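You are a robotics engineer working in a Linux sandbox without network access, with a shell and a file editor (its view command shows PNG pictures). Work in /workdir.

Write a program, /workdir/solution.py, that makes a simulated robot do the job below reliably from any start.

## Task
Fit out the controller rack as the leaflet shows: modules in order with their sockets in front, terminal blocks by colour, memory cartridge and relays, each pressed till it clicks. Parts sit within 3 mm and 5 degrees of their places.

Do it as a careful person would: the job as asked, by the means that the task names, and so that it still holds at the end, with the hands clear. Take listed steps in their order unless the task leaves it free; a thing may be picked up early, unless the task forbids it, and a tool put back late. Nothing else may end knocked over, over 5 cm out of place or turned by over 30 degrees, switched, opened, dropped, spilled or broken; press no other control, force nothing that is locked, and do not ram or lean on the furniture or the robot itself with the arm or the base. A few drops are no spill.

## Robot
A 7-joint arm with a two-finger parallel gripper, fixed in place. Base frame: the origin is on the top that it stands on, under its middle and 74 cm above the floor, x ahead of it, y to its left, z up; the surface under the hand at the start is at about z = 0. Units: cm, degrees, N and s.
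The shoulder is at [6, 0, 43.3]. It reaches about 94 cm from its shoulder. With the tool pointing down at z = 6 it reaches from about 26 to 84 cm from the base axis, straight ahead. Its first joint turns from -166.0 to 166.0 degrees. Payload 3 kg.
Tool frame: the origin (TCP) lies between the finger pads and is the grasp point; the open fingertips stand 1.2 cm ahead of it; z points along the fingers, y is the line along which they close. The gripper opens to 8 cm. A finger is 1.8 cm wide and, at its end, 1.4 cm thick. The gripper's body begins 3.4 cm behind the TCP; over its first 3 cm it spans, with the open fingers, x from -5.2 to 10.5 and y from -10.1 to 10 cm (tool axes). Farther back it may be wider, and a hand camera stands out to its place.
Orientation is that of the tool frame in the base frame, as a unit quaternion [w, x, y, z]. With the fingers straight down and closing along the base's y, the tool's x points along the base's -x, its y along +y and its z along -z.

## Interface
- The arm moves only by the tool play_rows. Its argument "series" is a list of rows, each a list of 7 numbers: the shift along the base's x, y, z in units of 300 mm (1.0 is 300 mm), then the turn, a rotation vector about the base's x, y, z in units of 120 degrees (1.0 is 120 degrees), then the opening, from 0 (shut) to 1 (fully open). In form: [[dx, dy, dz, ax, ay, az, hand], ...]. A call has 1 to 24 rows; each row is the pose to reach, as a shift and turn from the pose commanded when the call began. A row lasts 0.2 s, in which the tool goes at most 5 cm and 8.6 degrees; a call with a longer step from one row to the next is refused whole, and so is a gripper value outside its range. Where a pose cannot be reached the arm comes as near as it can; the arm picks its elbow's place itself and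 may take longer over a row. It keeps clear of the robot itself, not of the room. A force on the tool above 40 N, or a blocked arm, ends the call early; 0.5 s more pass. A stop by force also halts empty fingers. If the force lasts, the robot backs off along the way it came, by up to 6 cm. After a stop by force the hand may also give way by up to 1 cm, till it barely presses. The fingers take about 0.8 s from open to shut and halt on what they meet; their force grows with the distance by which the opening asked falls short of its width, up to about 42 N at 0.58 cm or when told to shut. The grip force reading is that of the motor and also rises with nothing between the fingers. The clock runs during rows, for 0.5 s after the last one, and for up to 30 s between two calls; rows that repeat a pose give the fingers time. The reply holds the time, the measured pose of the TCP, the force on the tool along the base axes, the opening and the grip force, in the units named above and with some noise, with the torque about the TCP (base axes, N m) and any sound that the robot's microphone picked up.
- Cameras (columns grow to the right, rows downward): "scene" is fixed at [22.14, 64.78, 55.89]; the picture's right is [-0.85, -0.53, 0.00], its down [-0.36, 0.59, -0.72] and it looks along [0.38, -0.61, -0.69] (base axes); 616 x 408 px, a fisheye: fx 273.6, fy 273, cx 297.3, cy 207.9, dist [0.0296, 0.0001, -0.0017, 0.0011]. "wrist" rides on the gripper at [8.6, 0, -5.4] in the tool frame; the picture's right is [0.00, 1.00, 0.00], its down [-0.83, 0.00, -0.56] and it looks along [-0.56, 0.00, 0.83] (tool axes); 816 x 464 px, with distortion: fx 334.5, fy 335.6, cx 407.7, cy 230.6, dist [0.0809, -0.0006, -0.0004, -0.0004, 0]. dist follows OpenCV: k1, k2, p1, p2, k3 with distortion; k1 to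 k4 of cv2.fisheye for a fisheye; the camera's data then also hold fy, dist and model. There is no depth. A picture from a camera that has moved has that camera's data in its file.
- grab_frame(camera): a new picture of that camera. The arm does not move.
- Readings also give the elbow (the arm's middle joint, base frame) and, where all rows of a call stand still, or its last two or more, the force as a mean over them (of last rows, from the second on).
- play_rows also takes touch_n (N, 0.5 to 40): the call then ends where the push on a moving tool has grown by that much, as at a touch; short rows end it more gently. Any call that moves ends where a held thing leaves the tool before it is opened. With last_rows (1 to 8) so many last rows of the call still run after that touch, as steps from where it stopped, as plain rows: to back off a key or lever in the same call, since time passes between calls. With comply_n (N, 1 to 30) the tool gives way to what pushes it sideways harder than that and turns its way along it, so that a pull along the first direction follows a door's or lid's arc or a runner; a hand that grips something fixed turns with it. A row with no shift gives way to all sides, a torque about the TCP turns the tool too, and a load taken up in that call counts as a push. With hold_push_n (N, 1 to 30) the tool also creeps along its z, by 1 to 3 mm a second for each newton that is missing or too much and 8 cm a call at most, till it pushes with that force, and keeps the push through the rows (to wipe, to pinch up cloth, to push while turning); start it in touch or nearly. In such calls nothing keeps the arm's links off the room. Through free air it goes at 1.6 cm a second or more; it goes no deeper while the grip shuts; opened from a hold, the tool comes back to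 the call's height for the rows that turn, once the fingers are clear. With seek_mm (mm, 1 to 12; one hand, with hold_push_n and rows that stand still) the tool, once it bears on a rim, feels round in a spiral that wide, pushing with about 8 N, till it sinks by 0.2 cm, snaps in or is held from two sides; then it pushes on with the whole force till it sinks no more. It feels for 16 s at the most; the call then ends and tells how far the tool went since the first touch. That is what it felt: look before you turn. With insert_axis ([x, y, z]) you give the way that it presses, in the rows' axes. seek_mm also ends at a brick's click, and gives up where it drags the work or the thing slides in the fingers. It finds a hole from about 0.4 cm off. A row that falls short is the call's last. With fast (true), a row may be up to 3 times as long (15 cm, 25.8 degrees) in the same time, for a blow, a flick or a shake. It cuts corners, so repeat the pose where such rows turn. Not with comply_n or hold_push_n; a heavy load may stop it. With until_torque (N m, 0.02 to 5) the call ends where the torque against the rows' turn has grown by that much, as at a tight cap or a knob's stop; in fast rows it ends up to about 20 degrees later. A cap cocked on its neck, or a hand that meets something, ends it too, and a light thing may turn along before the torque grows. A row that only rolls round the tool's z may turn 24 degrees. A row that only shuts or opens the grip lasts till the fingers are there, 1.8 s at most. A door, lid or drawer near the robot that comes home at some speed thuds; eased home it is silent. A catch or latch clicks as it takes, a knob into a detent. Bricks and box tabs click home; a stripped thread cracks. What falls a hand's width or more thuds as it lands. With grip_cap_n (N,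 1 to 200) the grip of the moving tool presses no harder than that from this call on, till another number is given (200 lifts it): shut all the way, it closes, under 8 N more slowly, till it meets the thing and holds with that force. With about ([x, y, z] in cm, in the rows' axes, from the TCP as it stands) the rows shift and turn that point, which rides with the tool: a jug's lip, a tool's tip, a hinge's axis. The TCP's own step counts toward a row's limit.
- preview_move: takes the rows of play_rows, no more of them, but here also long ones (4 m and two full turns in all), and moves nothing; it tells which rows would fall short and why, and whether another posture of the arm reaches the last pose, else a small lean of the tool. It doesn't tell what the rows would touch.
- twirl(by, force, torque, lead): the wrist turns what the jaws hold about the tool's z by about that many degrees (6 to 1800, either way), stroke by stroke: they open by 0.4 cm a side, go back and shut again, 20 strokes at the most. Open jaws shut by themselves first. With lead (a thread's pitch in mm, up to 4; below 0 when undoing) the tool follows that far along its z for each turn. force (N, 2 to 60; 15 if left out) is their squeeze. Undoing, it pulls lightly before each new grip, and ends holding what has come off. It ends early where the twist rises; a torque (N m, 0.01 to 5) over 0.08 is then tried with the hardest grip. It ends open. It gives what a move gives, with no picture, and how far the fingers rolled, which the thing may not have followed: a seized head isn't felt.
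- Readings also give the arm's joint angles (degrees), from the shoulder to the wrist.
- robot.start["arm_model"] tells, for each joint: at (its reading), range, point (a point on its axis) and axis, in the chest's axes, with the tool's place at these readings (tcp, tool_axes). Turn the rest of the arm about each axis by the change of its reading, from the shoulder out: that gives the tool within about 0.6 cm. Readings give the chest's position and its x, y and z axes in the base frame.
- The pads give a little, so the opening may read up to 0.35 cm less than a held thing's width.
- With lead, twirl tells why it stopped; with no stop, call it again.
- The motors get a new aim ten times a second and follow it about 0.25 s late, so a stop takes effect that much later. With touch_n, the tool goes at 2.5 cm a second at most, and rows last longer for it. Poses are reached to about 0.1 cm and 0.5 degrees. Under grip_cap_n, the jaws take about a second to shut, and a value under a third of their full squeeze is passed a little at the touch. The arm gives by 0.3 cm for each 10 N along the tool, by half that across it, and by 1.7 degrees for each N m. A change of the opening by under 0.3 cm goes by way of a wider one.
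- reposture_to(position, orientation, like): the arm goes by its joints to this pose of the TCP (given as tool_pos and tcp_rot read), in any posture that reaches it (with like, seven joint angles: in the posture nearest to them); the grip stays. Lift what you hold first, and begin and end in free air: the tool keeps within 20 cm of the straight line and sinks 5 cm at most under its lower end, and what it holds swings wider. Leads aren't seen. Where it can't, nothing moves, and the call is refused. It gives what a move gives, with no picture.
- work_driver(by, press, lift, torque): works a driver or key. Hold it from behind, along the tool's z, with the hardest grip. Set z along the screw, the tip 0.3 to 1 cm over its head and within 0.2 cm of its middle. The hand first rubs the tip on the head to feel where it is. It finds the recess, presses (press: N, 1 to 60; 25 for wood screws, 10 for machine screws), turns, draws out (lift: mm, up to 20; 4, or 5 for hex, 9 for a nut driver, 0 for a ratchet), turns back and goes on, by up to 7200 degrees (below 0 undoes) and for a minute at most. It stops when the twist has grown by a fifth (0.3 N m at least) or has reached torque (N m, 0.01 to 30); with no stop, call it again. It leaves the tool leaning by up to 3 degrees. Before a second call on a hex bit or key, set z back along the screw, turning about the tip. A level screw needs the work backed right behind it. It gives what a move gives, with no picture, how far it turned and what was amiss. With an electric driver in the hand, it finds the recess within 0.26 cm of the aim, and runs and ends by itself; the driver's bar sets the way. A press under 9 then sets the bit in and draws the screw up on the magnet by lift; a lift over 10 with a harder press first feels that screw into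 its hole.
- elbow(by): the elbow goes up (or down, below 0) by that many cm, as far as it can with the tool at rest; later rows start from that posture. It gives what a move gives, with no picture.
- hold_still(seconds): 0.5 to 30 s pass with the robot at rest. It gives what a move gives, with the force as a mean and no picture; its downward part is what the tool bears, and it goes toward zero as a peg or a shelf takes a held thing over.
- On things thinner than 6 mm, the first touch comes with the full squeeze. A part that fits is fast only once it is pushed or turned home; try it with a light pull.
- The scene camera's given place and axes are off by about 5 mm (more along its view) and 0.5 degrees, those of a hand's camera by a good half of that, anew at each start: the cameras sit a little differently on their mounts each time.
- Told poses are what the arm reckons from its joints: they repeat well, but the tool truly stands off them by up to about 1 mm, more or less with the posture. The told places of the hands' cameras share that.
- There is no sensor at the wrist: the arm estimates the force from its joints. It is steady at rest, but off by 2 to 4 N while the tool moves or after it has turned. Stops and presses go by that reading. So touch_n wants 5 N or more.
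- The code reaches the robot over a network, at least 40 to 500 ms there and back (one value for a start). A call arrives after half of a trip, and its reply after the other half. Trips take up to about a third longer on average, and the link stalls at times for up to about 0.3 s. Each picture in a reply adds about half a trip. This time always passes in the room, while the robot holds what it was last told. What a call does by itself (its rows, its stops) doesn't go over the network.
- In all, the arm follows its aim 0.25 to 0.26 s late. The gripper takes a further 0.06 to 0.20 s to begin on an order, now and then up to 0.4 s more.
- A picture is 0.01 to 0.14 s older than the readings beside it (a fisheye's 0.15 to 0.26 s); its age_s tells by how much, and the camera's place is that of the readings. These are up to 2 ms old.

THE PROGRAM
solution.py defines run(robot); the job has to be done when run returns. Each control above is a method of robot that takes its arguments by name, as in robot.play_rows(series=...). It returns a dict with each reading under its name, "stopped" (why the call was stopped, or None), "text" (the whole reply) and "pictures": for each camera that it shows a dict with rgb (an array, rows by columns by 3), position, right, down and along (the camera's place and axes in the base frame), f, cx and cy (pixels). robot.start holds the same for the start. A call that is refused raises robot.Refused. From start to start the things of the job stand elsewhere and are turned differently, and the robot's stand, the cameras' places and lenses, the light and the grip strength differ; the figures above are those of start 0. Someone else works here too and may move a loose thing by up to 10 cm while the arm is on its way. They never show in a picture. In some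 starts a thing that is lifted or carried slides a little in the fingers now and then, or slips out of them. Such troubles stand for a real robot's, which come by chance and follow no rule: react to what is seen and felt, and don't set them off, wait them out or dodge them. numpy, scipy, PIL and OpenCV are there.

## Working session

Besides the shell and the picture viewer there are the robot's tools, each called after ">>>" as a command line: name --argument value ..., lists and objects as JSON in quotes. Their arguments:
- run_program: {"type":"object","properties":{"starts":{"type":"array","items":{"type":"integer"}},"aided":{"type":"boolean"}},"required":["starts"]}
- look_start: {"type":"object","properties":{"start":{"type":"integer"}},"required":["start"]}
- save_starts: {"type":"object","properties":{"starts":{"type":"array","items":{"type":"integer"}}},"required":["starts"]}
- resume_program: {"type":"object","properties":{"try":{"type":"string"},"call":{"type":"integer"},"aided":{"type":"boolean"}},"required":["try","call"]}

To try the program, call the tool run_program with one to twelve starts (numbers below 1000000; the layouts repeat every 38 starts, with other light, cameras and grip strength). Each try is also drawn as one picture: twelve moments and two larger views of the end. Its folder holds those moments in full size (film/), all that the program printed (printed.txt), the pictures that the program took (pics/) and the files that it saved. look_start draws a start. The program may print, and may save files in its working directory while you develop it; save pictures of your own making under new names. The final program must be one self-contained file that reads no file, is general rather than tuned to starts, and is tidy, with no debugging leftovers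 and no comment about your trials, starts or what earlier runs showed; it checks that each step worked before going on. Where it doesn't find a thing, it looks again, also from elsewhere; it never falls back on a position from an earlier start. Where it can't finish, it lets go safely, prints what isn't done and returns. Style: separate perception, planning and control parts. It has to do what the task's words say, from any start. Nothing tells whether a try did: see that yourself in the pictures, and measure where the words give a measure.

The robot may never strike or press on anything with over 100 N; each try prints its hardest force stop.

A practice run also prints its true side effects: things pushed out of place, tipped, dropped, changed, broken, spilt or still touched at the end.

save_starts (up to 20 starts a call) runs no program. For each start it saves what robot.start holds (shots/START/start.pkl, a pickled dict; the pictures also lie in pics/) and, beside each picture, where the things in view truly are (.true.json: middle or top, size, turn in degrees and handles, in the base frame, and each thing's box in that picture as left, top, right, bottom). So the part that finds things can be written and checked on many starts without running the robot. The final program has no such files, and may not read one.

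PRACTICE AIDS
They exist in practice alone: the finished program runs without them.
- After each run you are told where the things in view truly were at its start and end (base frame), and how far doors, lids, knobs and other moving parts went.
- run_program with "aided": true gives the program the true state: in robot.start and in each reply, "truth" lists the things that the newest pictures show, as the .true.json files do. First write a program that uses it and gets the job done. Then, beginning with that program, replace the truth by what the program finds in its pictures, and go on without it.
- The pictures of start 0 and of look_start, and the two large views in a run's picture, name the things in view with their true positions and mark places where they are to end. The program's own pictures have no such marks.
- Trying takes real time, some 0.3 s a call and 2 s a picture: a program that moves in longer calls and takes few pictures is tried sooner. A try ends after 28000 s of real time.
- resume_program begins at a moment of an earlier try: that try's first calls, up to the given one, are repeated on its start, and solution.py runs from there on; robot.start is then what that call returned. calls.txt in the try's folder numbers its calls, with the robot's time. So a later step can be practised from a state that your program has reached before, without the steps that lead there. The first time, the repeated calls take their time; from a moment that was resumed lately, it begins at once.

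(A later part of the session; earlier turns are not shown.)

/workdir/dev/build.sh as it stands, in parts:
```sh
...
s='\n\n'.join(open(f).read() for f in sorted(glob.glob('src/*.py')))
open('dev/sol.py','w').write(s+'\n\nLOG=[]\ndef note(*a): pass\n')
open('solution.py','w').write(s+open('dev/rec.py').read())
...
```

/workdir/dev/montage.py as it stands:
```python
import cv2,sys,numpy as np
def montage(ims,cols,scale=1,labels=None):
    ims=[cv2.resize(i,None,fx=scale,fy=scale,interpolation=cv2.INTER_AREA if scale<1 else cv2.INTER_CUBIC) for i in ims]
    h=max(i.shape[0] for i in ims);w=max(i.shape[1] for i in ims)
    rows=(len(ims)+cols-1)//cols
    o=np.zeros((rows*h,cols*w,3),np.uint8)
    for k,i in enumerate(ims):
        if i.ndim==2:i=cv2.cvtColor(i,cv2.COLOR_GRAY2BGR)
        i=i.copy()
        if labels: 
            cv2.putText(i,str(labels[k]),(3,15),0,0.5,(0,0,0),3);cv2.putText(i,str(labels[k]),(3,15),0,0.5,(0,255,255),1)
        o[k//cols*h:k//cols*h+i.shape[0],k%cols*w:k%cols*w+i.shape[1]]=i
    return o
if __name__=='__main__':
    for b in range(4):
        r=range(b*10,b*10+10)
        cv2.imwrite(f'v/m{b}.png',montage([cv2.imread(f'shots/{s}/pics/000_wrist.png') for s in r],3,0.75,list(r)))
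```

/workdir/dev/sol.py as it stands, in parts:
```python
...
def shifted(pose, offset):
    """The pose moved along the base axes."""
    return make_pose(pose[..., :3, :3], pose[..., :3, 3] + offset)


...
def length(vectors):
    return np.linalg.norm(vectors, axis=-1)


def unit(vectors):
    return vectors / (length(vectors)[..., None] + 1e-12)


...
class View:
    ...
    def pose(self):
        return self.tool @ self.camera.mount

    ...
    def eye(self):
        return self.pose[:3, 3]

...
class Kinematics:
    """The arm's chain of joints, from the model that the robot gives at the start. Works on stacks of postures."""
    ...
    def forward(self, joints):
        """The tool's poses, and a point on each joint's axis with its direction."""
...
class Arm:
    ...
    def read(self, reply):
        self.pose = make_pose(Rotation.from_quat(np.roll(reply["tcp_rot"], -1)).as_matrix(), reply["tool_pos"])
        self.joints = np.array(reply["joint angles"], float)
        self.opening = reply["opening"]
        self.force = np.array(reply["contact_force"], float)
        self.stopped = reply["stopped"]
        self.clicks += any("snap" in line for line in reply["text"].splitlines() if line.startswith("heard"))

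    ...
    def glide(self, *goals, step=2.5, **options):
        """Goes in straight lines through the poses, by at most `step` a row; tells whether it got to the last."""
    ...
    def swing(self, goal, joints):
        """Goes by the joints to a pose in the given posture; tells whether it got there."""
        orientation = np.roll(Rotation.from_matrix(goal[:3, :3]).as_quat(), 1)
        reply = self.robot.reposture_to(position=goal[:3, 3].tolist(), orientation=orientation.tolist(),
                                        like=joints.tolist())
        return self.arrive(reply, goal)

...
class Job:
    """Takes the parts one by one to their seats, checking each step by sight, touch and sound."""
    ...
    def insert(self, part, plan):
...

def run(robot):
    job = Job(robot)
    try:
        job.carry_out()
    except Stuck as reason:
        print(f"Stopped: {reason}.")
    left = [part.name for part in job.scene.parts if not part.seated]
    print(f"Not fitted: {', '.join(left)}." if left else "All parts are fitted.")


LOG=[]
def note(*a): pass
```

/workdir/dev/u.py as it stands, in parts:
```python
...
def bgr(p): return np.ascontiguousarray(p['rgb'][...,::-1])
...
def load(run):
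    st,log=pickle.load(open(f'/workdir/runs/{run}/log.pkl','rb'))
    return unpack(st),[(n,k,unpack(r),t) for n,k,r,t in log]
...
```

>>> run_program --starts '[8,27]'

```text
start 8: the program ran to its end; ended at 5 s after 6 calls; force stops 0; side effects: none; picture: runs/013_start8/film.png
truly, at the start (base frame, cm): power supply module middle [29.8, 25.1, 3.1], turned -81.0 degrees; processor module middle [16.8, 78.9, 3.1], turned -116.0 degrees; input module middle [16.6, 31.4, 3.1], turned -75.0 degrees; output module middle [19.5, 70.0, 3.1], turned 13.0 degrees; safety module middle [27.8, 67.2, 3.1], turned 76.0 degrees; red terminal block middle [8.9, 67.7, 1.3], turned -73.0 degrees; blue terminal block middle [7.2, 75.4, 1.3], turned -78.0 degrees; green terminal block middle [23.0, 40.3, 1.3], turned -90.0 degrees; yellow terminal block middle [19.7, 23.3, 1.3], turned -21.0 degrees; memory cartridge middle [24.5, 53.7, 1.4], turned -113.0 degrees; relay middle [20.5, 44.8, 2.1], turned -82.0 degrees; relay middle [22.9, 31.8, 2.1], turned 102.0 degrees
truly, at the end (base frame, cm): power supply module middle [29.8, 25.1, 3.1], turned -81.0 degrees; processor module middle [16.8, 78.9, 3.1], turned -116.0 degrees; input module middle [16.6, 31.4, 3.1], turned -75.0 degrees; output module middle [19.5, 70.0, 3.1], turned 13.0 degrees; safety module middle [27.8, 67.2, 3.1], turned 76.0 degrees; red terminal block middle [8.9, 67.7, 1.3], turned -73.0 degrees; blue terminal block middle [7.2, 75.4, 1.3], turned -78.0 degrees; green terminal block middle [23.0, 40.3, 1.3], turned -90.0 degrees; yellow terminal block middle [19.7, 23.3, 1.3], turned -21.0 degrees; memory cartridge middle [24.5, 53.7, 1.4], turned -113.0 degrees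; relay middle [20.5, 44.8, 2.1], turned -82.0 degrees; relay middle [22.9, 31.8, 2.1], turned 102.0 degrees
start [-9. 32. 24.] [ 42. -48.  84. 158.  67.  53.  69.] 
elbow [-9. 32. 24.] [ 42. -48.  84. 158.  67.  53.  69.] 
['contact_force: [1.3, 0.0, 0.2]', 'elbow: [-16.5, -9.0, 65.21]', 'out of reach, approached as far as the arm can: row 1']
goal refused
elbow [-9. 32. 24.] [ 42. -48.  84. 158.  67.  53.  69.] 
['contact_force: [0.9, 0.0, 0.6]', 'elbow: [-16.5, -9.0, 65.21]', 'out of reach, approached as far as the arm can: row 1']
goal refused
elbow [-9. 32. 24.] [ 42. -48.  84. 158.  67.  53.  69.] 
['contact_force: [0.0, 0.4, 0.6]', 'elbow: [-16.5, -9.0, 65.21]', 'out of reach, approached as far as the arm can: row 1']
goal refused

start 27: the program ran to its end; ended at 4 s after 6 calls; force stops 0; side effects: none; picture: runs/013_start27/film.png
truly, at the start (base frame, cm): power supply module middle [32.1, 23.6, 3.1], turned 32.0 degrees; processor module middle [30.0, 77.6, 3.1], turned 89.0 degrees; input module middle [35.5, 32.9, 3.1], turned -92.0 degrees; output module middle [32.6, 71.6, 3.1], turned -85.0 degrees; safety module middle [35.0, 56.3, 3.1], turned -89.0 degrees; red terminal block middle [15.4, 69.6, 1.3], turned -91.0 degrees; blue terminal block middle [16.3, 76.5, 1.3], turned 48.0 degrees; green terminal block middle [16.8, 32.5, 1.3], turned -100.0 degrees; yellow terminal block middle [12.0, 27.9, 1.3], turned -116.0 degrees; memory cartridge middle [32.1, 48.6, 1.4], turned -69.0 degrees; relay middle [35.1, 43.5, 2.1], turned -116.0 degrees; relay middle [37.3, 38.7, 2.1], turned -95.0 degrees
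truly, at the end (base frame, cm): power supply module middle [32.1, 23.6, 3.1], turned 32.0 degrees; processor module middle [30.0, 77.6, 3.1], turned 89.0 degrees; input module middle [35.5, 32.9, 3.1], turned -92.0 degrees; output module middle [32.6, 71.6, 3.1], turned -85.0 degrees; safety module middle [35.0, 56.3, 3.1], turned -89.0 degrees; red terminal block middle [15.4, 69.6, 1.3], turned -91.0 degrees; blue terminal block middle [16.3, 76.5, 1.3], turned 48.0 degrees; green terminal block middle [16.8, 32.5, 1.3], turned -100.0 degrees; yellow terminal block middle [12.0, 27.9, 1.3], turned -116.0 degrees; memory cartridge middle [32.1, 48.6, 1.4], turned -69.0 degrees; relay middle [35.1, 43.5, 2.1], turned -116.0 degrees; relay middle [37.3, 38.7, 2.1], turned -95.0 degrees
start [-9. 32. 30.] [ 50. -50.  70. 158.  56.  60.  74.] 
elbow [-9. 32. 30.] [ 50. -50.  70. 158.  56.  60.  74.] 
['contact_force: [0.0, -0.1, -0.6]', 'elbow: [-14.21, -12.2, 65.91]', 'out of reach, approached as far as the arm can: row 1']
goal refused
elbow [-9. 32. 30.] [ 50. -50.  70. 158.  56.  60.  74.] 
['contact_force: [0.2, -0.1, -0.9]', 'elbow: [-14.21, -12.2, 65.91]', 'out of reach, approached as far as the arm can: row 1']
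goal refused
elbow [-9. 32. 30.] [ 50. -50.  70. 158.  56.  60.  74.] 
['contact_force: [0.3, 0.5, -0.5]', 'elbow: [-14.21, -12.2, 65.91]', 'out of reach, approached as far as the arm can: row 1']
goal refused
```

```bash
cd /workdir; python3 - <<'P'
s=open('dev/sol.py').read()
s+='''
def run(robot):
    np.set_printoptions(precision=0,suppress=True,linewidth=200)
    job=Job(robot); arm=job.arm; K=job.kinematics
    f=open('debug.txt','w')
    def P(*a): print(*a,file=f,flush=True)
    goal_j=np.array([83.,-3,0,133,-33,52,-76]); goal=K.forward(goal_j[None])[0][0]
    def st(t): P(t,arm.pose[:3,3],arm.joints,(arm.stopped or '')[:70])
    def tryswing(p,j,t):
        try:
            arm.swing(p,j); st(t+' OK'); return True
        except robot.Refused as e:
            P(t,'refused'); return False
    st('start')
    for name,v in (('+x',(1,0,0,0,0,0)),('+y',(0,1,0,0,0,0)),('+z',(0,0,1,0,0,0)),('-z',(0,0,-.5,0,0,0)),('+x-y',(1,-.3,0,0,0,0)),('+x-z',(1,0,-.5,0,0,0)),('rz+',(0,0,0,0,0,1)),('rz-',(0,0,0,0,0,-1)),('rx+',(0,0,0,1,0,0)),('rx-',(0,0,0,-1,0,0)),('ry+',(0,0,0,0,1,0)),('ry-',(0,0,0,0,-1,0))):
        rows=[[*(np.array(v[:3])*k*2/30),*(np.array(v[3:])*k*5/120),1.] for k in range(1,13)]
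        r=robot.preview_move(series=np.array(rows).tolist()); P(name,r['text'][:330].replace('\\n',' | '))
    j0=arm.joints.copy()
    for name,d in (('j1-40',(-40,0,0,0,0,0,0)),('j1-15',(-15,0,0,0,0,0,0)),('j1-4',(-4,0,0,0,0,0,0)),('j3-30',(0,0,-30,0,0,0,0)),('j2+30',(0,30,0,0,0,0,0))):
        j=j0+d
        if tryswing(K.forward(j[None])[0][0],j,name): break
    if not tryswing(goal,goal_j,'goal'):
        for k in range(8):
            j=arm.joints+(-5,0,0,0,0,0,0); arm.glide(K.forward(j[None])[0][0],step=0.5); st('arc')
            if tryswing(goal,goal_j,'goal'): break
'''
open('solution.py','w').write(s)
P
```

```text
(no output)
```

>>> run_program --starts '[8]'

```text
start 8: the program ran to its end; ended at 24 s after 34 calls; force stops 0; side effects: none; picture: runs/014_start8/film.png
truly, at the start (base frame, cm): power supply module middle [29.8, 25.1, 3.1], turned -81.0 degrees; processor module middle [16.8, 78.9, 3.1], turned -116.0 degrees; input module middle [16.6, 31.4, 3.1], turned -75.0 degrees; output module middle [19.5, 70.0, 3.1], turned 13.0 degrees; safety module middle [27.8, 67.2, 3.1], turned 76.0 degrees; red terminal block middle [8.9, 67.7, 1.3], turned -73.0 degrees; blue terminal block middle [7.2, 75.4, 1.3], turned -78.0 degrees; green terminal block middle [23.0, 40.3, 1.3], turned -90.0 degrees; yellow terminal block middle [19.7, 23.3, 1.3], turned -21.0 degrees; memory cartridge middle [24.5, 53.7, 1.4], turned -113.0 degrees; relay middle [20.5, 44.8, 2.1], turned -82.0 degrees; relay middle [22.9, 31.8, 2.1], turned 102.0 degrees
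truly, at the end (base frame, cm): power supply module middle [29.8, 25.1, 3.1], turned -81.0 degrees; processor module middle [16.8, 78.9, 3.1], turned -116.0 degrees; input module middle [16.6, 31.4, 3.1], turned -75.0 degrees; output module middle [19.5, 70.0, 3.1], turned 13.0 degrees; safety module middle [27.8, 67.2, 3.1], turned 76.0 degrees; red terminal block middle [8.9, 67.7, 1.3], turned -73.0 degrees; blue terminal block middle [7.2, 75.4, 1.3], turned -78.0 degrees; green terminal block middle [23.0, 40.3, 1.3], turned -90.0 degrees; yellow terminal block middle [19.7, 23.3, 1.3], turned -21.0 degrees; memory cartridge middle [24.5, 53.7, 1.4], turned -113.0 degrees; relay middle [20.5, 44.8, 2.1], turned -82.0 degrees; relay middle [22.9, 31.8, 2.1], turned 102.0 degrees
```

```bash
cd /workdir; cat runs/014_start8/debug.txt
```

```text
start [-9. 32. 24.] [ 42. -48.  84. 158.  67.  53.  69.] 
+x would fall short: row 4, 5, 6, 7, 8, 9, 10, 11, 12 (row 4: the arm would meet the robot's body; short by 1.0 cm and 0.0 degrees; another posture of the arm reaches the last pose)
+y every row is in reach
+z every row is in reach
-z every row is in reach
+x-y would fall short: row 4, 5, 6, 7, 8, 9, 10, 11, 12 (row 4: the arm would meet the robot's body; short by 1.0 cm and 0.0 degrees; another posture of the arm reaches the last pose)
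+x-z would fall short: row 4, 5, 6, 7, 8, 9, 10, 11, 12 (row 4: the arm would meet the robot's body; short by 1.1 cm and 0.0 degrees; another posture of the arm reaches the last pose)
rz+ every row is in reach
rz- every row is in reach
rx+ would fall short: row 1, 2, 3, 4, 5, 6, 7, 8, 9, 10, 11, 12 (row 1: the arm would meet the robot's body; short by 0.0 cm and 3.0 degrees; no clear posture reaches the last pose from here; it does with the tool turned by [-11.0, 5.0, 9.0] degrees about the base axes)
rx- every row is in reach
ry+ would fall short: row 5, 6, 7, 8, 9, 10, 11, 12 (row 5: the arm would meet the robot's body; short by 0.0 cm and 7.0 degrees; another posture of the arm reaches the last pose)
ry- would fall short: row 2, 3, 4, 5, 6, 7, 8, 9, 10, 11, 12 (row 2: the arm would meet the robot's body; short by 0.0 cm and 5.0 degrees; another posture of the arm reaches the last pose)
j1-40 refused
j1-15 refused
j1-4 refused
j3-30 refused
j2+30 refused
goal refused
arc [-6. 34. 24.] [ 35. -62.  86. 157.  75.  66.  65.] 
goal refused
arc [-3. 35. 24.] [ 28. -81.  87. 156.  84.  83.  62.] 
goal refused
arc [-3. 35. 24.] [ 28. -82.  87. 156.  84.  83.  62.] 
goal refused
arc [-3. 35. 24.] [ 28. -82.  87. 156.  84.  83.  62.] 
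goal refused
arc [-3. 35. 24.] [ 28. -81.  87. 156.  84.  84.  62.] 
goal refused
arc [-3. 35. 24.] [ 28. -81.  87. 156.  84.  83.  62.] 
goal refused
arc [-3. 35. 24.] [ 28. -81.  87. 156.  84.  83.  62.] 
goal refused
arc [-3. 35. 24.] [ 28. -81.  87. 156.  84.  83.  62.] 
goal refused
```

```bash
cd /workdir; python3 - <<'P'
s=open('dev/sol.py').read()
s+='''
def run(robot):
    np.set_printoptions(precision=0,suppress=True,linewidth=200)
    job=Job(robot); arm=job.arm; K=job.kinematics
    f=open('debug.txt','w')
    def P(*a): print(*a,file=f,flush=True)
    goal_j=np.array([83.,-3,0,133,-33,52,-76]); goal=K.forward(goal_j[None])[0][0]
    def st(t): P(t,arm.pose[:3,3],arm.joints,K.forward(arm.joints[None])[1][0,3:5].ravel(),arm.force,(arm.stopped or '')[:70])
    def tryswing(p,j,t):
        try:
            arm.swing(p,j); st(t+' OK'); return True
        except robot.Refused as e:
            P(t,'refused'); return False
    st('start')
    for k in range(11):
        ok=arm.glide(shifted(arm.aim,8*Z),step=3); st('up %s'%ok)
        rows=[[k*2/30,0,0,0,0,0,1.] for k in range(1,16)]
        r=robot.preview_move(series=rows); P('   +x',r['text'][:100].replace('\\n',' | '))
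        if tryswing(goal,goal_j,'goal'): break
'''
open('solution.py','w').write(s)
P
```

```text
(no output)
```

>>> run_program --starts '[8,27]'

```text
start 8: the program ran to its end; ended at 25 s after 33 calls; force stops 0; side effects: none; picture: runs/015_start8/film.png
truly, at the start (base frame, cm): power supply module middle [29.8, 25.1, 3.1], turned -81.0 degrees; processor module middle [16.8, 78.9, 3.1], turned -116.0 degrees; input module middle [16.6, 31.4, 3.1], turned -75.0 degrees; output module middle [19.5, 70.0, 3.1], turned 13.0 degrees; safety module middle [27.8, 67.2, 3.1], turned 76.0 degrees; red terminal block middle [8.9, 67.7, 1.3], turned -73.0 degrees; blue terminal block middle [7.2, 75.4, 1.3], turned -78.0 degrees; green terminal block middle [23.0, 40.3, 1.3], turned -90.0 degrees; yellow terminal block middle [19.7, 23.3, 1.3], turned -21.0 degrees; memory cartridge middle [24.5, 53.7, 1.4], turned -113.0 degrees; relay middle [20.5, 44.8, 2.1], turned -82.0 degrees; relay middle [22.9, 31.8, 2.1], turned 102.0 degrees
truly, at the end (base frame, cm): power supply module middle [29.8, 25.1, 3.1], turned -81.0 degrees; processor module middle [16.8, 78.9, 3.1], turned -116.0 degrees; input module middle [16.6, 31.4, 3.1], turned -75.0 degrees; output module middle [19.5, 70.0, 3.1], turned 13.0 degrees; safety module middle [27.8, 67.2, 3.1], turned 76.0 degrees; red terminal block middle [8.9, 67.7, 1.3], turned -73.0 degrees; blue terminal block middle [7.2, 75.4, 1.3], turned -78.0 degrees; green terminal block middle [23.0, 40.3, 1.3], turned -90.0 degrees; yellow terminal block middle [19.7, 23.3, 1.3], turned -21.0 degrees; memory cartridge middle [24.5, 53.7, 1.4], turned -113.0 degrees; relay middle [20.5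, 44.8, 2.1], turned -82.0 degrees; relay middle [22.9, 31.8, 2.1], turned 102.0 degrees

start 27: the program ran to its end; ended at 19 s after 33 calls; force stops 0; side effects: none; picture: runs/015_start27/film.png
truly, at the start (base frame, cm): power supply module middle [32.1, 23.6, 3.1], turned 32.0 degrees; processor module middle [30.0, 77.6, 3.1], turned 89.0 degrees; input module middle [35.5, 32.9, 3.1], turned -92.0 degrees; output module middle [32.6, 71.6, 3.1], turned -85.0 degrees; safety module middle [35.0, 56.3, 3.1], turned -89.0 degrees; red terminal block middle [15.4, 69.6, 1.3], turned -91.0 degrees; blue terminal block middle [16.3, 76.5, 1.3], turned 48.0 degrees; green terminal block middle [16.8, 32.5, 1.3], turned -100.0 degrees; yellow terminal block middle [12.0, 27.9, 1.3], turned -116.0 degrees; memory cartridge middle [32.1, 48.6, 1.4], turned -69.0 degrees; relay middle [35.1, 43.5, 2.1], turned -116.0 degrees; relay middle [37.3, 38.7, 2.1], turned -95.0 degrees
truly, at the end (base frame, cm): power supply module middle [32.1, 23.6, 3.1], turned 32.0 degrees; processor module middle [30.0, 77.6, 3.1], turned 89.0 degrees; input module middle [35.5, 32.9, 3.1], turned -92.0 degrees; output module middle [32.6, 71.6, 3.1], turned -85.0 degrees; safety module middle [35.0, 56.3, 3.1], turned -89.0 degrees; red terminal block middle [15.4, 69.6, 1.3], turned -91.0 degrees; blue terminal block middle [16.3, 76.5, 1.3], turned 48.0 degrees; green terminal block middle [16.8, 32.5, 1.3], turned -100.0 degrees; yellow terminal block middle [12.0, 27.9, 1.3], turned -116.0 degrees; memory cartridge middle [32.1, 48.6, 1.4], turned -69.0 degrees; relay middle [35.1, 43.5, 2.1], turned -116.0 degrees; relay middle [37.3, 38.7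, 2.1], turned -95.0 degrees
```

```bash
cd /workdir; cat runs/015_start*/debug.txt
```

```text
start [-9. 32. 30.] [ 50. -50.  70. 158.  56.  60.  74.] [-14. -12.  66. -11.  24.  51.] [0. 0. 0.] 
up True [-9. 32. 38.] [ 52. -59.  58. 153.  49.  75.  75.] [-15. -15.  63. -11.  24.  59.] [-2.  1. -1.] 
   +x would fall short: row 4, 5, 6, 7, 8, 9, 10, 11, 12, 13, 14, 15 (row 4: the arm would meet the robot'
goal refused
up True [-9. 32. 46.] [ 50. -61.  50. 145.  42.  86.  76.] [-15. -15.  63. -11.  24.  67.] [-2. -0.  0.] 
   +x would fall short: row 4, 5, 6, 7, 8, 9, 10, 11, 12, 13, 14, 15 (row 4: the arm would meet the robot'
goal refused
up True [-9. 32. 54.] [ 45. -62.  44. 134.  38.  97.  75.] [-16. -13.  64. -11.  24.  75.] [-2. -1.  0.] 
   +x would fall short: row 3, 4, 5, 6, 7, 8, 9, 10, 11, 12, 13, 14, 15 (row 3: the arm would meet the rob
goal refused
up True [-9. 32. 62.] [ 40. -58.  40. 121.  35. 106.  76.] [-15. -11.  66. -11.  24.  83.] [-1. -0. -2.] 
   +x would fall short: row 3, 4, 5, 6, 7, 8, 9, 10, 11, 12, 13, 14, 15 (row 3: the arm would meet the rob
goal refused
up False [-9. 32. 64.] [ 40. -56.  39. 118.  34. 108.  76.] [-15. -11.  66. -11.  24.  84.] [-1. -1. -1.] 
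   +x would fall short: row 2, 3, 4, 5, 6, 7, 8, 9, 10, 11, 12, 13, 14, 15 (row 2: the arm would meet the 
goal refused
up False [-9. 32. 64.] [ 40. -56.  39. 118.  34. 108.  76.] [-15. -11.  66. -11.  24.  84.] [-2. -1. -0.] 
   +x would fall short: row 2, 3, 4, 5, 6, 7, 8, 9, 10, 11, 12, 13, 14, 15 (row 2: the arm would meet the 
goal refused
up False [-9. 32. 64.] [ 40. -56.  39. 118.  34. 108.  76.] [-15. -11.  66. -11.  24.  84.] [-2. -1. -0.] 
   +x would fall short: row 2, 3, 4, 5, 6, 7, 8, 9, 10, 11, 12, 13, 14, 15 (row 2: the arm would meet the 
goal refused
up False [-9. 32. 64.] [ 40. -56.  39. 118.  34. 108.  76.] [-15. -11.  66. -11.  24.  84.] [-2. -0. -0.] 
   +x would fall short: row 2, 3, 4, 5, 6, 7, 8, 9, 10, 11, 12, 13, 14, 15 (row 2: the arm would meet the 
goal refused
up False [-9. 32. 64.] [ 40. -56.  39. 118.  34. 108.  76.] [-15. -11.  66. -11.  24.  84.] [-2. -0. -0.] 
   +x would fall short: row 2, 3, 4, 5, 6, 7, 8, 9, 10, 11, 12, 13, 14, 15 (row 2: the arm would meet the 
goal refused
up False [-9. 32. 64.] [ 40. -56.  39. 118.  34. 108.  76.] [-15. -11.  66. -11.  24.  84.] [-2. -0.  0.] 
   +x would fall short: row 2, 3, 4, 5, 6, 7, 8, 9, 10, 11, 12, 13, 14, 15 (row 2: the arm would meet the 
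goal refused
up False [-9. 32. 64.] [ 40. -56.  39. 118.  34. 108.  76.] [-15. -11.  66. -11.  24.  84.] [-2.  0.  0.] 
   +x would fall short: row 2, 3, 4, 5, 6, 7, 8, 9, 10, 11, 12, 13, 14, 15 (row 2: the arm would meet the 
goal refused
start [-9. 32. 24.] [ 42. -48.  84. 158.  67.  53.  69.] [-17.  -9.  65. -12.  24.  45.] [0. 0. 0.] 
up True [-9. 32. 32.] [ 50. -54.  67. 157.  56.  66.  73.] [-15. -13.  64. -11.  24.  53.] [ 1.  1. -2.] 
   +x would fall short: row 4, 5, 6, 7, 8, 9, 10, 11, 12, 13, 14, 15 (row 4: the arm would meet the robot'
goal refused
up True [-9. 32. 40.] [ 52. -58.  55. 151.  46.  77.  76.] [-14. -15.  64. -11.  24.  61.] [0. 0. 0.] 
   +x would fall short: row 4, 5, 6, 7, 8, 9, 10, 11, 12, 13, 14, 15 (row 4: the arm would meet the robot'
goal refused
up True [-9. 32. 48.] [ 49. -61.  48. 142.  40.  88.  76.] [-15. -15.  64. -11.  24.  69.] [2. 1. 1.] 
   +x would fall short: row 4, 5, 6, 7, 8, 9, 10, 11, 12, 13, 14, 15 (row 4: the arm would meet the robot'
goal refused
up True [-9. 32. 56.] [ 46. -59.  42. 131.  36.  98.  76.] [-15. -13.  65. -11.  24.  77.] [ 2. -0.  2.] 
   +x would fall short: row 3, 4, 5, 6, 7, 8, 9, 10, 11, 12, 13, 14, 15 (row 3: the arm would meet the rob
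goal refused
up True [-9. 32. 64.] [ 21. -69.  40. 115.  44. 120.  63.] [-21.  -5.  60. -13.  25.  85.] [2. 1. 1.] 
   +x would fall short: row 2, 3, 4, 5, 6, 7, 8, 9, 10, 11, 12, 13, 14, 15 (row 2: the arm would meet the 
goal refused
up False [-9. 32. 64.] [ 21. -69.  40. 115.  44. 120.  63.] [-21.  -5.  60. -13.  25.  85.] [2. 1. 1.] 
   +x would fall short: row 2, 3, 4, 5, 6, 7, 8, 9, 10, 11, 12, 13, 14, 15 (row 2: the arm would meet the 
goal refused
up False [-9. 32. 64.] [ 21. -69.  40. 115.  44. 120.  63.] [-21.  -5.  60. -13.  25.  85.] [2. 0. 1.] 
   +x would fall short: row 2, 3, 4, 5, 6, 7, 8, 9, 10, 11, 12, 13, 14, 15 (row 2: the arm would meet the 
goal refused
up False [-9. 32. 64.] [ 21. -69.  40. 115.  44. 120.  63.] [-21.  -5.  60. -13.  25.  85.] [2. 1. 1.] 
   +x would fall short: row 2, 3, 4, 5, 6, 7, 8, 9, 10, 11, 12, 13, 14, 15 (row 2: the arm would meet the 
goal refused
up False [-9. 32. 64.] [ 21. -69.  40. 115.  44. 120.  63.] [-21.  -5.  60. -13.  25.  85.] [3. 0. 1.] 
   +x would fall short: row 2, 3, 4, 5, 6, 7, 8, 9, 10, 11, 12, 13, 14, 15 (row 2: the arm would meet the 
goal refused
up False [-9. 32. 64.] [ 21. -69.  40. 115.  44. 120.  63.] [-21.  -5.  60. -13.  25.  85.] [2. 1. 1.] 
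   +x would fall short: row 2, 3, 4, 5, 6, 7, 8, 9, 10, 11, 12, 13, 14, 15 (row 2: the arm would meet the 
goal refused
up False [-9. 32. 64.] [ 21. -69.  40. 115.  44. 120.  63.] [-21.  -5.  60. -13.  25.  85.] [3. 2. 1.] 
   +x would fall short: row 2, 3, 4, 5, 6, 7, 8, 9, 10, 11, 12, 13, 14, 15 (row 2: the arm would meet the 
goal refused
```

```bash
cd /workdir; cat > dev/t13.py <<'P'
import sys;sys.path.insert(0,'dev')
from u import *
from sol import *
def pr(p,X):
    d=np.array(X,float)-p['position'];c=np.stack([d@p['right'],d@p['down'],d@p['along']],-1)
    r=np.hypot(c[:,0],c[:,1]);th=np.arctan2(r,c[:,2]);k=p['dist'];td=th*(1+k[0]*th**2+k[1]*th**4+k[2]*th**6+k[3]*th**8)
    return np.stack([p['cx']+p['f']*td*c[:,0]/r,p['cy']+p['fy']*td*c[:,1]/r],-1)
ims=[]
for n in (8,27,5,33):
    s=pickle.load(open(f'shots/{n}/start.pkl','rb'));p=s['pictures']['scene']
    im=cv2.resize(bgr(p),None,fx=3,fy=3,interpolation=cv2.INTER_CUBIC)
    for q in pr(p,[(-14.5,17.5,z) for z in range(10,101,10)]): cv2.circle(im,tuple((q*3+1).astype(int).tolist()),3,(0,0,255),-1)
    K=Kinematics(s);T,P,A=K.forward(np.array([s['joint angles']],float))
    for q in pr(p,P[0]): cv2.circle(im,tuple((q*3+1).astype(int).tolist()),4,(0,255,0),-1)
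    ims.append(im[100:900,0:450] if n in (8,27) else im[0:800,1000:1450])
cv2.imwrite('v/a.png',np.hstack(ims))
P
python3 dev/t13.py
```

```text
(no output)
```

View /workdir/v/a.png

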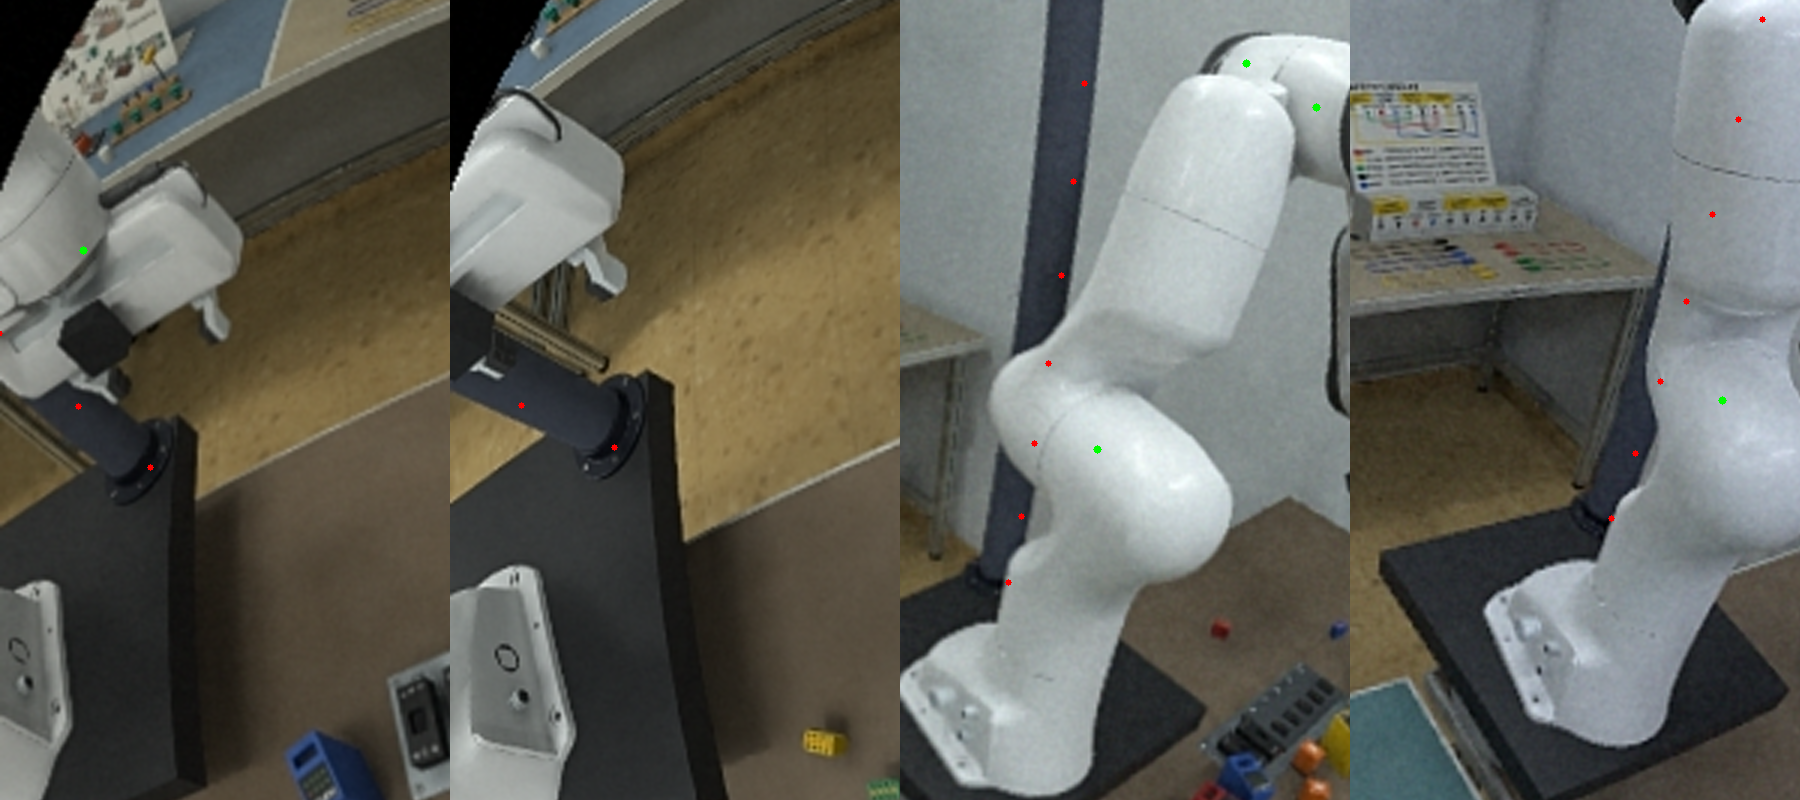

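```bash
cd /workdir; python3 - <<'P'
s=open('dev/sol.py').read()
s+='''
def run(robot):
    np.set_printoptions(precision=0,suppress=True,linewidth=200)
    job=Job(robot); arm=job.arm; K=job.kinematics
    f=open('debug.txt','w')
    def P(*a): print(*a,file=f,flush=True)
    goal_j=np.array([70.,0,0,125,0,55,0]); goal=K.forward(goal_j[None])[0][0]
    def st(t): P(t,arm.pose[:3,3],arm.joints,K.forward(arm.joints[None])[1][0,3:5].ravel(),arm.force,(arm.stopped or '')[:70])
    def tryswing(p,j,t):
        try:
            arm.swing(p,j); st(t+' OK'); return True
        except robot.Refused as e:
            P(t,'refused'); return False
    st('start')
    j=arm.joints.copy()
    for k in range(9):
        j=j-(0,0,0,15,0,0,0)
        ok=arm.glide(K.forward(j[None])[0][0],step=3); st('unbend %s'%ok)
        if tryswing(goal,goal_j,'goal'): break
'''
open('solution.py','w').write(s)
P
```

```text
(no output)
```

>>> run_program --starts '[8,27]'

```text
start 8: the program ran to its end; ended at 24 s after 18 calls; force stops 0; side effects: none; picture: runs/016_start8/film.png
truly, at the start (base frame, cm): power supply module middle [29.8, 25.1, 3.1], turned -81.0 degrees; processor module middle [16.8, 78.9, 3.1], turned -116.0 degrees; input module middle [16.6, 31.4, 3.1], turned -75.0 degrees; output module middle [19.5, 70.0, 3.1], turned 13.0 degrees; safety module middle [27.8, 67.2, 3.1], turned 76.0 degrees; red terminal block middle [8.9, 67.7, 1.3], turned -73.0 degrees; blue terminal block middle [7.2, 75.4, 1.3], turned -78.0 degrees; green terminal block middle [23.0, 40.3, 1.3], turned -90.0 degrees; yellow terminal block middle [19.7, 23.3, 1.3], turned -21.0 degrees; memory cartridge middle [24.5, 53.7, 1.4], turned -113.0 degrees; relay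 middle [20.5, 44.8, 2.1], turned -82.0 degrees; relay middle [22.9, 31.8, 2.1], turned 102.0 degrees
truly, at the end (base frame, cm): power supply module middle [29.8, 25.1, 3.1], turned -81.0 degrees; processor module middle [16.8, 78.9, 3.1], turned -116.0 degrees; input module middle [16.6, 31.4, 3.1], turned -75.0 degrees; output module middle [19.5, 70.0, 3.1], turned 13.0 degrees; safety module middle [27.8, 67.2, 3.1], turned 76.0 degrees; red terminal block middle [8.9, 67.7, 1.3], turned -73.0 degrees; blue terminal block middle [7.2, 75.4, 1.3], turned -78.0 degrees; green terminal block middle [23.0, 40.3, 1.3], turned -90.0 degrees; yellow terminal block middle [19.7, 23.3, 1.3], turned -21.0 degrees; memory cartridge middle [24.5, 53.7, 1.4], turned -113.0 degrees; relay middle [20.5, 44.8, 2.1], turned -82.0 degrees; relay middle [22.9, 31.8, 2.1], turned 102.0 degrees

start 27: the program ran to its end; ended at 24 s after 18 calls; force stops 0; side effects: none; picture: runs/016_start27/film.png
truly, at the start (base frame, cm): power supply module middle [32.1, 23.6, 3.1], turned 32.0 degrees; processor module middle [30.0, 77.6, 3.1], turned 89.0 degrees; input module middle [35.5, 32.9, 3.1], turned -92.0 degrees; output module middle [32.6, 71.6, 3.1], turned -85.0 degrees; safety module middle [35.0, 56.3, 3.1], turned -89.0 degrees; red terminal block middle [15.4, 69.6, 1.3], turned -91.0 degrees; blue terminal block middle [16.3, 76.5, 1.3], turned 48.0 degrees; green terminal block middle [16.8, 32.5, 1.3], turned -100.0 degrees; yellow terminal block middle [12.0, 27.9, 1.3], turned -116.0 degrees; memory cartridge middle [32.1, 48.6, 1.4], turned -69.0 degrees; relay middle [35.1, 43.5, 2.1], turned -116.0 degrees; relay middle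 [37.3, 38.7, 2.1], turned -95.0 degrees
truly, at the end (base frame, cm): power supply module middle [32.1, 23.6, 3.1], turned 32.0 degrees; processor module middle [30.0, 77.6, 3.1], turned 89.0 degrees; input module middle [35.5, 32.9, 3.1], turned -92.0 degrees; output module middle [32.6, 71.6, 3.1], turned -85.0 degrees; safety module middle [35.0, 56.3, 3.1], turned -89.0 degrees; red terminal block middle [15.4, 69.6, 1.3], turned -91.0 degrees; blue terminal block middle [16.3, 76.5, 1.3], turned 48.0 degrees; green terminal block middle [16.8, 32.5, 1.3], turned -100.0 degrees; yellow terminal block middle [12.0, 27.9, 1.3], turned -116.0 degrees; memory cartridge middle [32.1, 48.6, 1.4], turned -69.0 degrees; relay middle [35.1, 43.5, 2.1], turned -116.0 degrees; relay middle [37.3, 38.7, 2.1], turned -95.0 degrees; leaflet middle [52.1, 42.2, 13.3], turned -88.0 degrees
```

```bash
cd /workdir; cat runs/016_start*/debug.txt
```

```text
start [-9. 32. 30.] [ 50. -50.  70. 158.  56.  60.  74.] [-14. -12.  66. -11.  24.  51.] [0. 0. 0.] 
unbend True [-20.  38.  38.] [ 51. -49.  70. 143.  55.  60.  75.] [-14. -12.  66. -19.  26.  57.] [-1. -0. -1.] 
goal refused
unbend True [-31.  40.  48.] [ 51. -49.  70. 128.  55.  59.  75.] [-14. -12.  66. -26.  25.  64.] [-1.  2. -2.] 
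goal refused
unbend True [-41.  38.  58.] [ 51. -48.  70. 113.  53.  59.  76.] [-13. -12.  67. -33.  22.  71.] [-2. -0. -1.] 
goal refused
unbend True [-50.  32.  68.] [ 51. -48.  71.  98.  53.  59.  76.] [-14. -12.  67. -38.  16.  78.] [-1.  3. -2.] 
goal refused
unbend True [-58.  24.  78.] [ 52. -47.  71.  83.  52.  58.  76.] [-13. -12.  67. -42.   9.  84.] [ 0.  0. -1.] 
goal refused
unbend True [-62.  12.  86.] [ 52. -47.  72.  68.  51.  58.  76.] [-13. -12.  67. -44.  -0.  89.] [ 0.  2. -0.] 
goal refused
unbend True [-64.  -1.  92.] [ 52. -47.  74.  53.  50.  58.  76.] [-14. -12.  67. -43. -10.  92.] [-1.  2. -1.] 
goal refused
unbend True [-63. -15.  96.] [ 51. -47.  75.  37.  49.  59.  76.] [-14. -12.  66. -41. -20.  94.] [ 1.  1. -1.] 
goal refused
unbend True [-59. -29.  97.] [ 55. -49.  74.  29.  48.  57.  74.] [-13. -14.  66. -37. -29.  93.] [-1.  0. -2.] 
goal OK [24. 50. 39.] [ 71.   0.  -1. 125.   0.  55.  -0.] [ 9.  8. 75. 21. 42. 60.] [-2. -3.  1.] 
start [-9. 32. 24.] [ 42. -48.  84. 158.  67.  53.  69.] [-17.  -9.  65. -12.  24.  45.] [0. 0. 0.] 
unbend True [-21.  38.  31.] [ 42. -47.  84. 143.  66.  52.  70.] [-16.  -9.  65. -20.  27.  50.] [ 2. -1.  1.] 
goal refused
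unbend True [-33.  41.  39.] [ 42. -46.  85. 128.  65.  52.  70.] [-16.  -9.  66. -28.  27.  56.] [ 1. -0.  0.] 
goal refused
unbend True [-45.  40.  48.] [ 42. -46.  85. 113.  65.  52.  70.] [-16.  -9.  66. -36.  25.  63.] [1. 0. 4.] 
goal refused
unbend True [-55.  35.  59.] [ 42. -46.  86.  98.  64.  52.  70.] [-16.  -9.  66. -42.  21.  70.] [1. 1. 2.] 
goal refused
unbend True [-63.  27.  69.] [ 42. -45.  87.  83.  63.  52.  70.] [-16.  -9.  66. -46.  14.  77.] [-0. -0.  4.] 
goal refused
unbend True [-68.  16.  78.] [ 42. -45.  88.  68.  62.  51.  70.] [-16.  -9.  66. -48.   6.  82.] [0. 2. 4.] 
goal refused
unbend True [-70.   4.  86.] [ 42. -45.  89.  54.  61.  51.  70.] [-16.  -9.  66. -49.  -3.  87.] [0. 1. 3.] 
goal refused
unbend True [-69. -10.  92.] [ 42. -45.  90.  39.  60.  51.  70.] [-16.  -9.  66. -47. -13.  90.] [0. 2. 5.] 
goal refused
unbend True [-64. -24.  96.] [ 45. -46.  90.  28.  59.  51.  68.] [-16. -10.  65. -42. -22.  92.] [-0.  2.  4.] 
goal refused
```

```bash
cd /workdir; cat > dev/t14.py <<'P'
import sys;sys.path.insert(0,'dev')
from u import *
from sol import *
s=pickle.load(open(f'shots/8/start.pkl','rb'));K=Kinematics(s)
def skel(a,b):
    T,P,A=K.forward(np.linspace(np.array(a,float),b,60))
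    ch=np.stack([P[:,0],P[:,2],P[:,3],P[:,4],T[:,:3,3]-20.7*T[:,:3,2],T[:,:3,3]],1)
    pts=np.concatenate([ch[:,:-1]*(1-t)+ch[:,1:]*t for t in np.linspace(0,1,9)],1).reshape(-1,3)
    d=length(pts[:,:2]-(-15.5,16.5))
    p=T[:,:3,3];u=unit(p[-1]-p[0]);dev=length((p-p[0])-np.outer((p-p[0])@u,u)).max()
    return 'dmin %.0f lowest within 11: %s dev %.0f top %.0f end %s'%(d.min(),pts[d<11,2].min().round() if (d<11).any() else None,dev,pts[:,2].max(),p[-1].round())
print(skel([25,-78,43,79,30,67,58],[78,38,3,86,7,63,47]))
print('refused',skel([28,-85,49,89,32,53,48],[79,43,1,86,12,53,72]))
print(skel([13,-98,50,102,124,4,-205],[71,31,-1,128,0,20,-65]))
for j in ([42,-46,85,113,65,52,70],[51,-48,70,113,53,59,76]):
  for j4 in (40,55,70,85):
    a=np.array(j,float);b=a.copy();b[3]=j4;c=np.array([a[0],a[1],0,j4,0,55,0]);d=np.array([a[0],0,0,125,0,55,0])
    print(j4,skel(a,b),'|',skel(b,c),'|',skel(c,d))
P
python3 dev/t14.py
```

```text
dmin 0 lowest within 11: 91.0 dev 39 top 111 end [15. 68. 27.]
refused dmin 1 lowest within 11: 87.0 dev 43 top 108 end [16. 70. 22.]
dmin 1 lowest within 11: 73.0 dev 46 top 104 end [25. 51. 13.]
40 dmin 13 lowest within 11: None dev 11 top 99 end [-68.  -8.  93.] | dmin 19 lowest within 11: None dev 17 top 129 end [ -8. -13. 129.] | dmin 27 lowest within 11: None dev 34 top 129 end [46. 36. 39.]
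55 dmin 13 lowest within 11: None dev 7 top 95 end [-69.   5.  87.] | dmin 4 lowest within 11: 120.0 dev 19 top 127 end [  3.  -3. 127.] | dmin 27 lowest within 11: None dev 27 top 127 end [46. 36. 39.]
70 dmin 13 lowest within 11: None dev 4 top 89 end [-67.  18.  78.] | dmin 1 lowest within 11: 100.0 dev 20 top 122 end [ 13.   7. 122.] | dmin 27 lowest within 11: None dev 21 top 122 end [46. 36. 39.]
85 dmin 13 lowest within 11: None dev 2 top 82 end [-62.  28.  68.] | dmin 0 lowest within 11: 83.0 dev 21 top 115 end [ 22.  15. 114.] | dmin 27 lowest within 11: None dev 15 top 115 end [46. 36. 39.]
40 dmin 12 lowest within 11: None dev 11 top 103 end [-62. -12.  98.] | dmin 26 lowest within 11: None dev 13 top 128 end [ -8. -17. 128.] | dmin 27 lowest within 11: None dev 35 top 129 end [40. 41. 39.]
55 dmin 12 lowest within 11: None dev 7 top 101 end [-63.   2.  93.] | dmin 11 lowest within 11: 123.0 dev 14 top 127 end [  1.  -6. 127.] | dmin 27 lowest within 11: None dev 28 top 127 end [40. 41. 39.]
70 dmin 12 lowest within 11: None dev 4 top 97 end [-61.  15.  86.] | dmin 1 lowest within 11: 112.0 dev 15 top 123 end [ 10.   5. 123.] | dmin 27 lowest within 11: None dev 22 top 123 end [40. 41. 39.]
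85 dmin 12 lowest within 11: None dev 2 top 90 end [-56.  26.  77.] | dmin 0 lowest within 11: 93.0 dev 15 top 115 end [ 18.  15. 114.] | dmin 27 lowest within 11: None dev 16 top 115 end [40. 41. 39.]
```

```bash
cd /workdir; python3 - <<'P'
s=open('dev/sol.py').read()
s+='''
def run(robot):
    np.set_printoptions(precision=0,suppress=True,linewidth=200)
    job=Job(robot); arm=job.arm; K=job.kinematics
    f=open('debug.txt','w')
    def P(*a): print(*a,file=f,flush=True)
    def st(t): P(t,arm.pose[:3,3],arm.joints,K.forward(arm.joints[None])[1][0,3:5].ravel(),arm.force,(arm.stopped or '')[:70])
    def tryswing(j,t):
        j=np.array(j,float)
        try:
            arm.swing(K.forward(j[None])[0][0],j); st(t+' OK'); return True
        except robot.Refused as e:
            P(t,'refused'); return False
    st('start')
    j=arm.joints.copy()
    ok=arm.glide(*K.forward(j-np.outer((15,30,45,60),np.eye(7)[3]))[0],step=3); st('unbend %s'%ok)
    j=arm.joints.copy(); j[3]=45
    tryswing(j,'straight')
    tryswing((j[0],-50,0,45,0,40,0),'upright')
    tryswing((j[0],-35,0,100,0,55,0),'half')
    tryswing((j[0],0,0,125,0,55,0),'ready')
'''
open('solution.py','w').write(s)
P
```

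```text
(no output)
```

>>> run_program --starts '[8,27]'

```text
start 8: the program ran to its end; ended at 17 s after 5 calls; force stops 0; side effects: none; picture: runs/017_start8/film.png
truly, at the start (base frame, cm): power supply module middle [29.8, 25.1, 3.1], turned -81.0 degrees; processor module middle [16.8, 78.9, 3.1], turned -116.0 degrees; input module middle [16.6, 31.4, 3.1], turned -75.0 degrees; output module middle [19.5, 70.0, 3.1], turned 13.0 degrees; safety module middle [27.8, 67.2, 3.1], turned 76.0 degrees; red terminal block middle [8.9, 67.7, 1.3], turned -73.0 degrees; blue terminal block middle [7.2, 75.4, 1.3], turned -78.0 degrees; green terminal block middle [23.0, 40.3, 1.3], turned -90.0 degrees; yellow terminal block middle [19.7, 23.3, 1.3], turned -21.0 degrees; memory cartridge middle [24.5, 53.7, 1.4], turned -113.0 degrees; relay middle [20.5, 44.8, 2.1], turned -82.0 degrees; relay middle [22.9, 31.8, 2.1], turned 102.0 degrees
truly, at the end (base frame, cm): power supply module middle [29.8, 25.1, 3.1], turned -81.0 degrees; processor module middle [16.8, 78.9, 3.1], turned -116.0 degrees; input module middle [16.6, 31.4, 3.1], turned -75.0 degrees; output module middle [19.5, 70.0, 3.1], turned 13.0 degrees; safety module middle [27.8, 67.2, 3.1], turned 76.0 degrees; red terminal block middle [8.9, 67.7, 1.3], turned -73.0 degrees; blue terminal block middle [7.2, 75.4, 1.3], turned -78.0 degrees; green terminal block middle [23.0, 40.3, 1.3], turned -90.0 degrees; yellow terminal block middle [19.7, 23.3, 1.3], turned -21.0 degrees; memory cartridge middle [24.5, 53.7, 1.4], turned -113.0 degrees; relay middle [20.5, 44.8, 2.1], turned -82.0 degrees; relay middle [22.9, 31.8, 2.1], turned 102.0 degrees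; leaflet middle [45.0, 53.6, 13.3], turned -83.0 degrees

start 27: the program ran to its end; ended at 15 s after 5 calls; force stops 0; side effects: none; picture: runs/017_start27/film.png
truly, at the start (base frame, cm): power supply module middle [32.1, 23.6, 3.1], turned 32.0 degrees; processor module middle [30.0, 77.6, 3.1], turned 89.0 degrees; input module middle [35.5, 32.9, 3.1], turned -92.0 degrees; output module middle [32.6, 71.6, 3.1], turned -85.0 degrees; safety module middle [35.0, 56.3, 3.1], turned -89.0 degrees; red terminal block middle [15.4, 69.6, 1.3], turned -91.0 degrees; blue terminal block middle [16.3, 76.5, 1.3], turned 48.0 degrees; green terminal block middle [16.8, 32.5, 1.3], turned -100.0 degrees; yellow terminal block middle [12.0, 27.9, 1.3], turned -116.0 degrees; memory cartridge middle [32.1, 48.6, 1.4], turned -69.0 degrees; relay middle [35.1, 43.5, 2.1], turned -116.0 degrees; relay middle [37.3, 38.7, 2.1], turned -95.0 degrees
truly, at the end (base frame, cm): power supply module middle [32.1, 23.6, 3.1], turned 32.0 degrees; processor module middle [30.0, 77.6, 3.1], turned 89.0 degrees; input module middle [35.5, 32.9, 3.1], turned -92.0 degrees; output module middle [32.6, 71.6, 3.1], turned -85.0 degrees; safety module middle [35.0, 56.3, 3.1], turned -89.0 degrees; red terminal block middle [15.4, 69.6, 1.3], turned -91.0 degrees; blue terminal block middle [16.3, 76.5, 1.3], turned 48.0 degrees; green terminal block middle [16.8, 32.5, 1.3], turned -100.0 degrees; yellow terminal block middle [12.0, 27.9, 1.3], turned -116.0 degrees; memory cartridge middle [32.1, 48.6, 1.4], turned -69.0 degrees; relay middle [35.1, 43.5, 2.1], turned -116.0 degrees; relay middle [37.3, 38.7, 2.1], turned -95.0 degrees; leaflet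 middle [52.1, 42.2, 13.3], turned -88.0 degrees
```

```bash
cd /workdir; cat runs/017_start*/debug.txt
```

```text
start [-9. 32. 30.] [ 50. -50.  70. 158.  56.  60.  74.] [-14. -12.  66. -11.  24.  51.] [0. 0. 0.] 
unbend True [-50.  32.  68.] [ 51. -48.  70.  98.  53.  59.  76.] [-14. -12.  67. -38.  16.  78.] [-2.  2. -1.] 
straight OK [-63.  -8.  96.] [ 52. -47.  72.  45.  52.  58.  76.] [-13. -12.  67. -42. -15.  94.] [ 0.  2. -2.] 
upright OK [-10. -20. 129.] [ 52. -50.   1.  45.  -2.  40.   1.] [ -6. -15.  70. -13. -24. 107.] [-15.  -0.   2.] 
half OK [32. 33. 95.] [ 49. -35.   1. 100.   2.  55.  -1.] [-2. -9. 74. 18. 16. 98.] [-8.  0.  3.] 
ready OK [39. 42. 39.] [ 50.  -0.   1. 125.  -0.  55.   0.] [11.  6. 75. 34. 35. 60.] [-2.  2.  2.] 
start [-9. 32. 24.] [ 42. -48.  84. 158.  67.  53.  69.] [-17.  -9.  65. -12.  24.  45.] [0. 0. 0.] 
unbend True [-55.  35.  59.] [ 42. -46.  86.  98.  64.  52.  70.] [-16.  -9.  66. -42.  21.  70.] [ 0. -0.  4.] 
straight OK [-69.  -3.  92.] [ 42. -45.  87.  44.  62.  52.  71.] [-16.  -8.  66. -47.  -8.  90.] [-1.  1.  4.] 
upright OK [-13. -17. 129.] [ 41. -50.  -1.  45.   3.  40.  -1.] [ -8. -12.  70. -17. -20. 108.] [3. 0. 0.] 
half OK [38. 28. 95.] [ 40. -35.   1. 100.   2.  55.  -1.] [-3. -7. 74. 21. 13. 98.] [ 0. -0.  1.] 
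ready OK [46. 35. 39.] [ 39.   0.   3. 125.   0.  55.  -0.] [12.  6. 75. 39. 30. 60.] [3. 0. 2.] 
```

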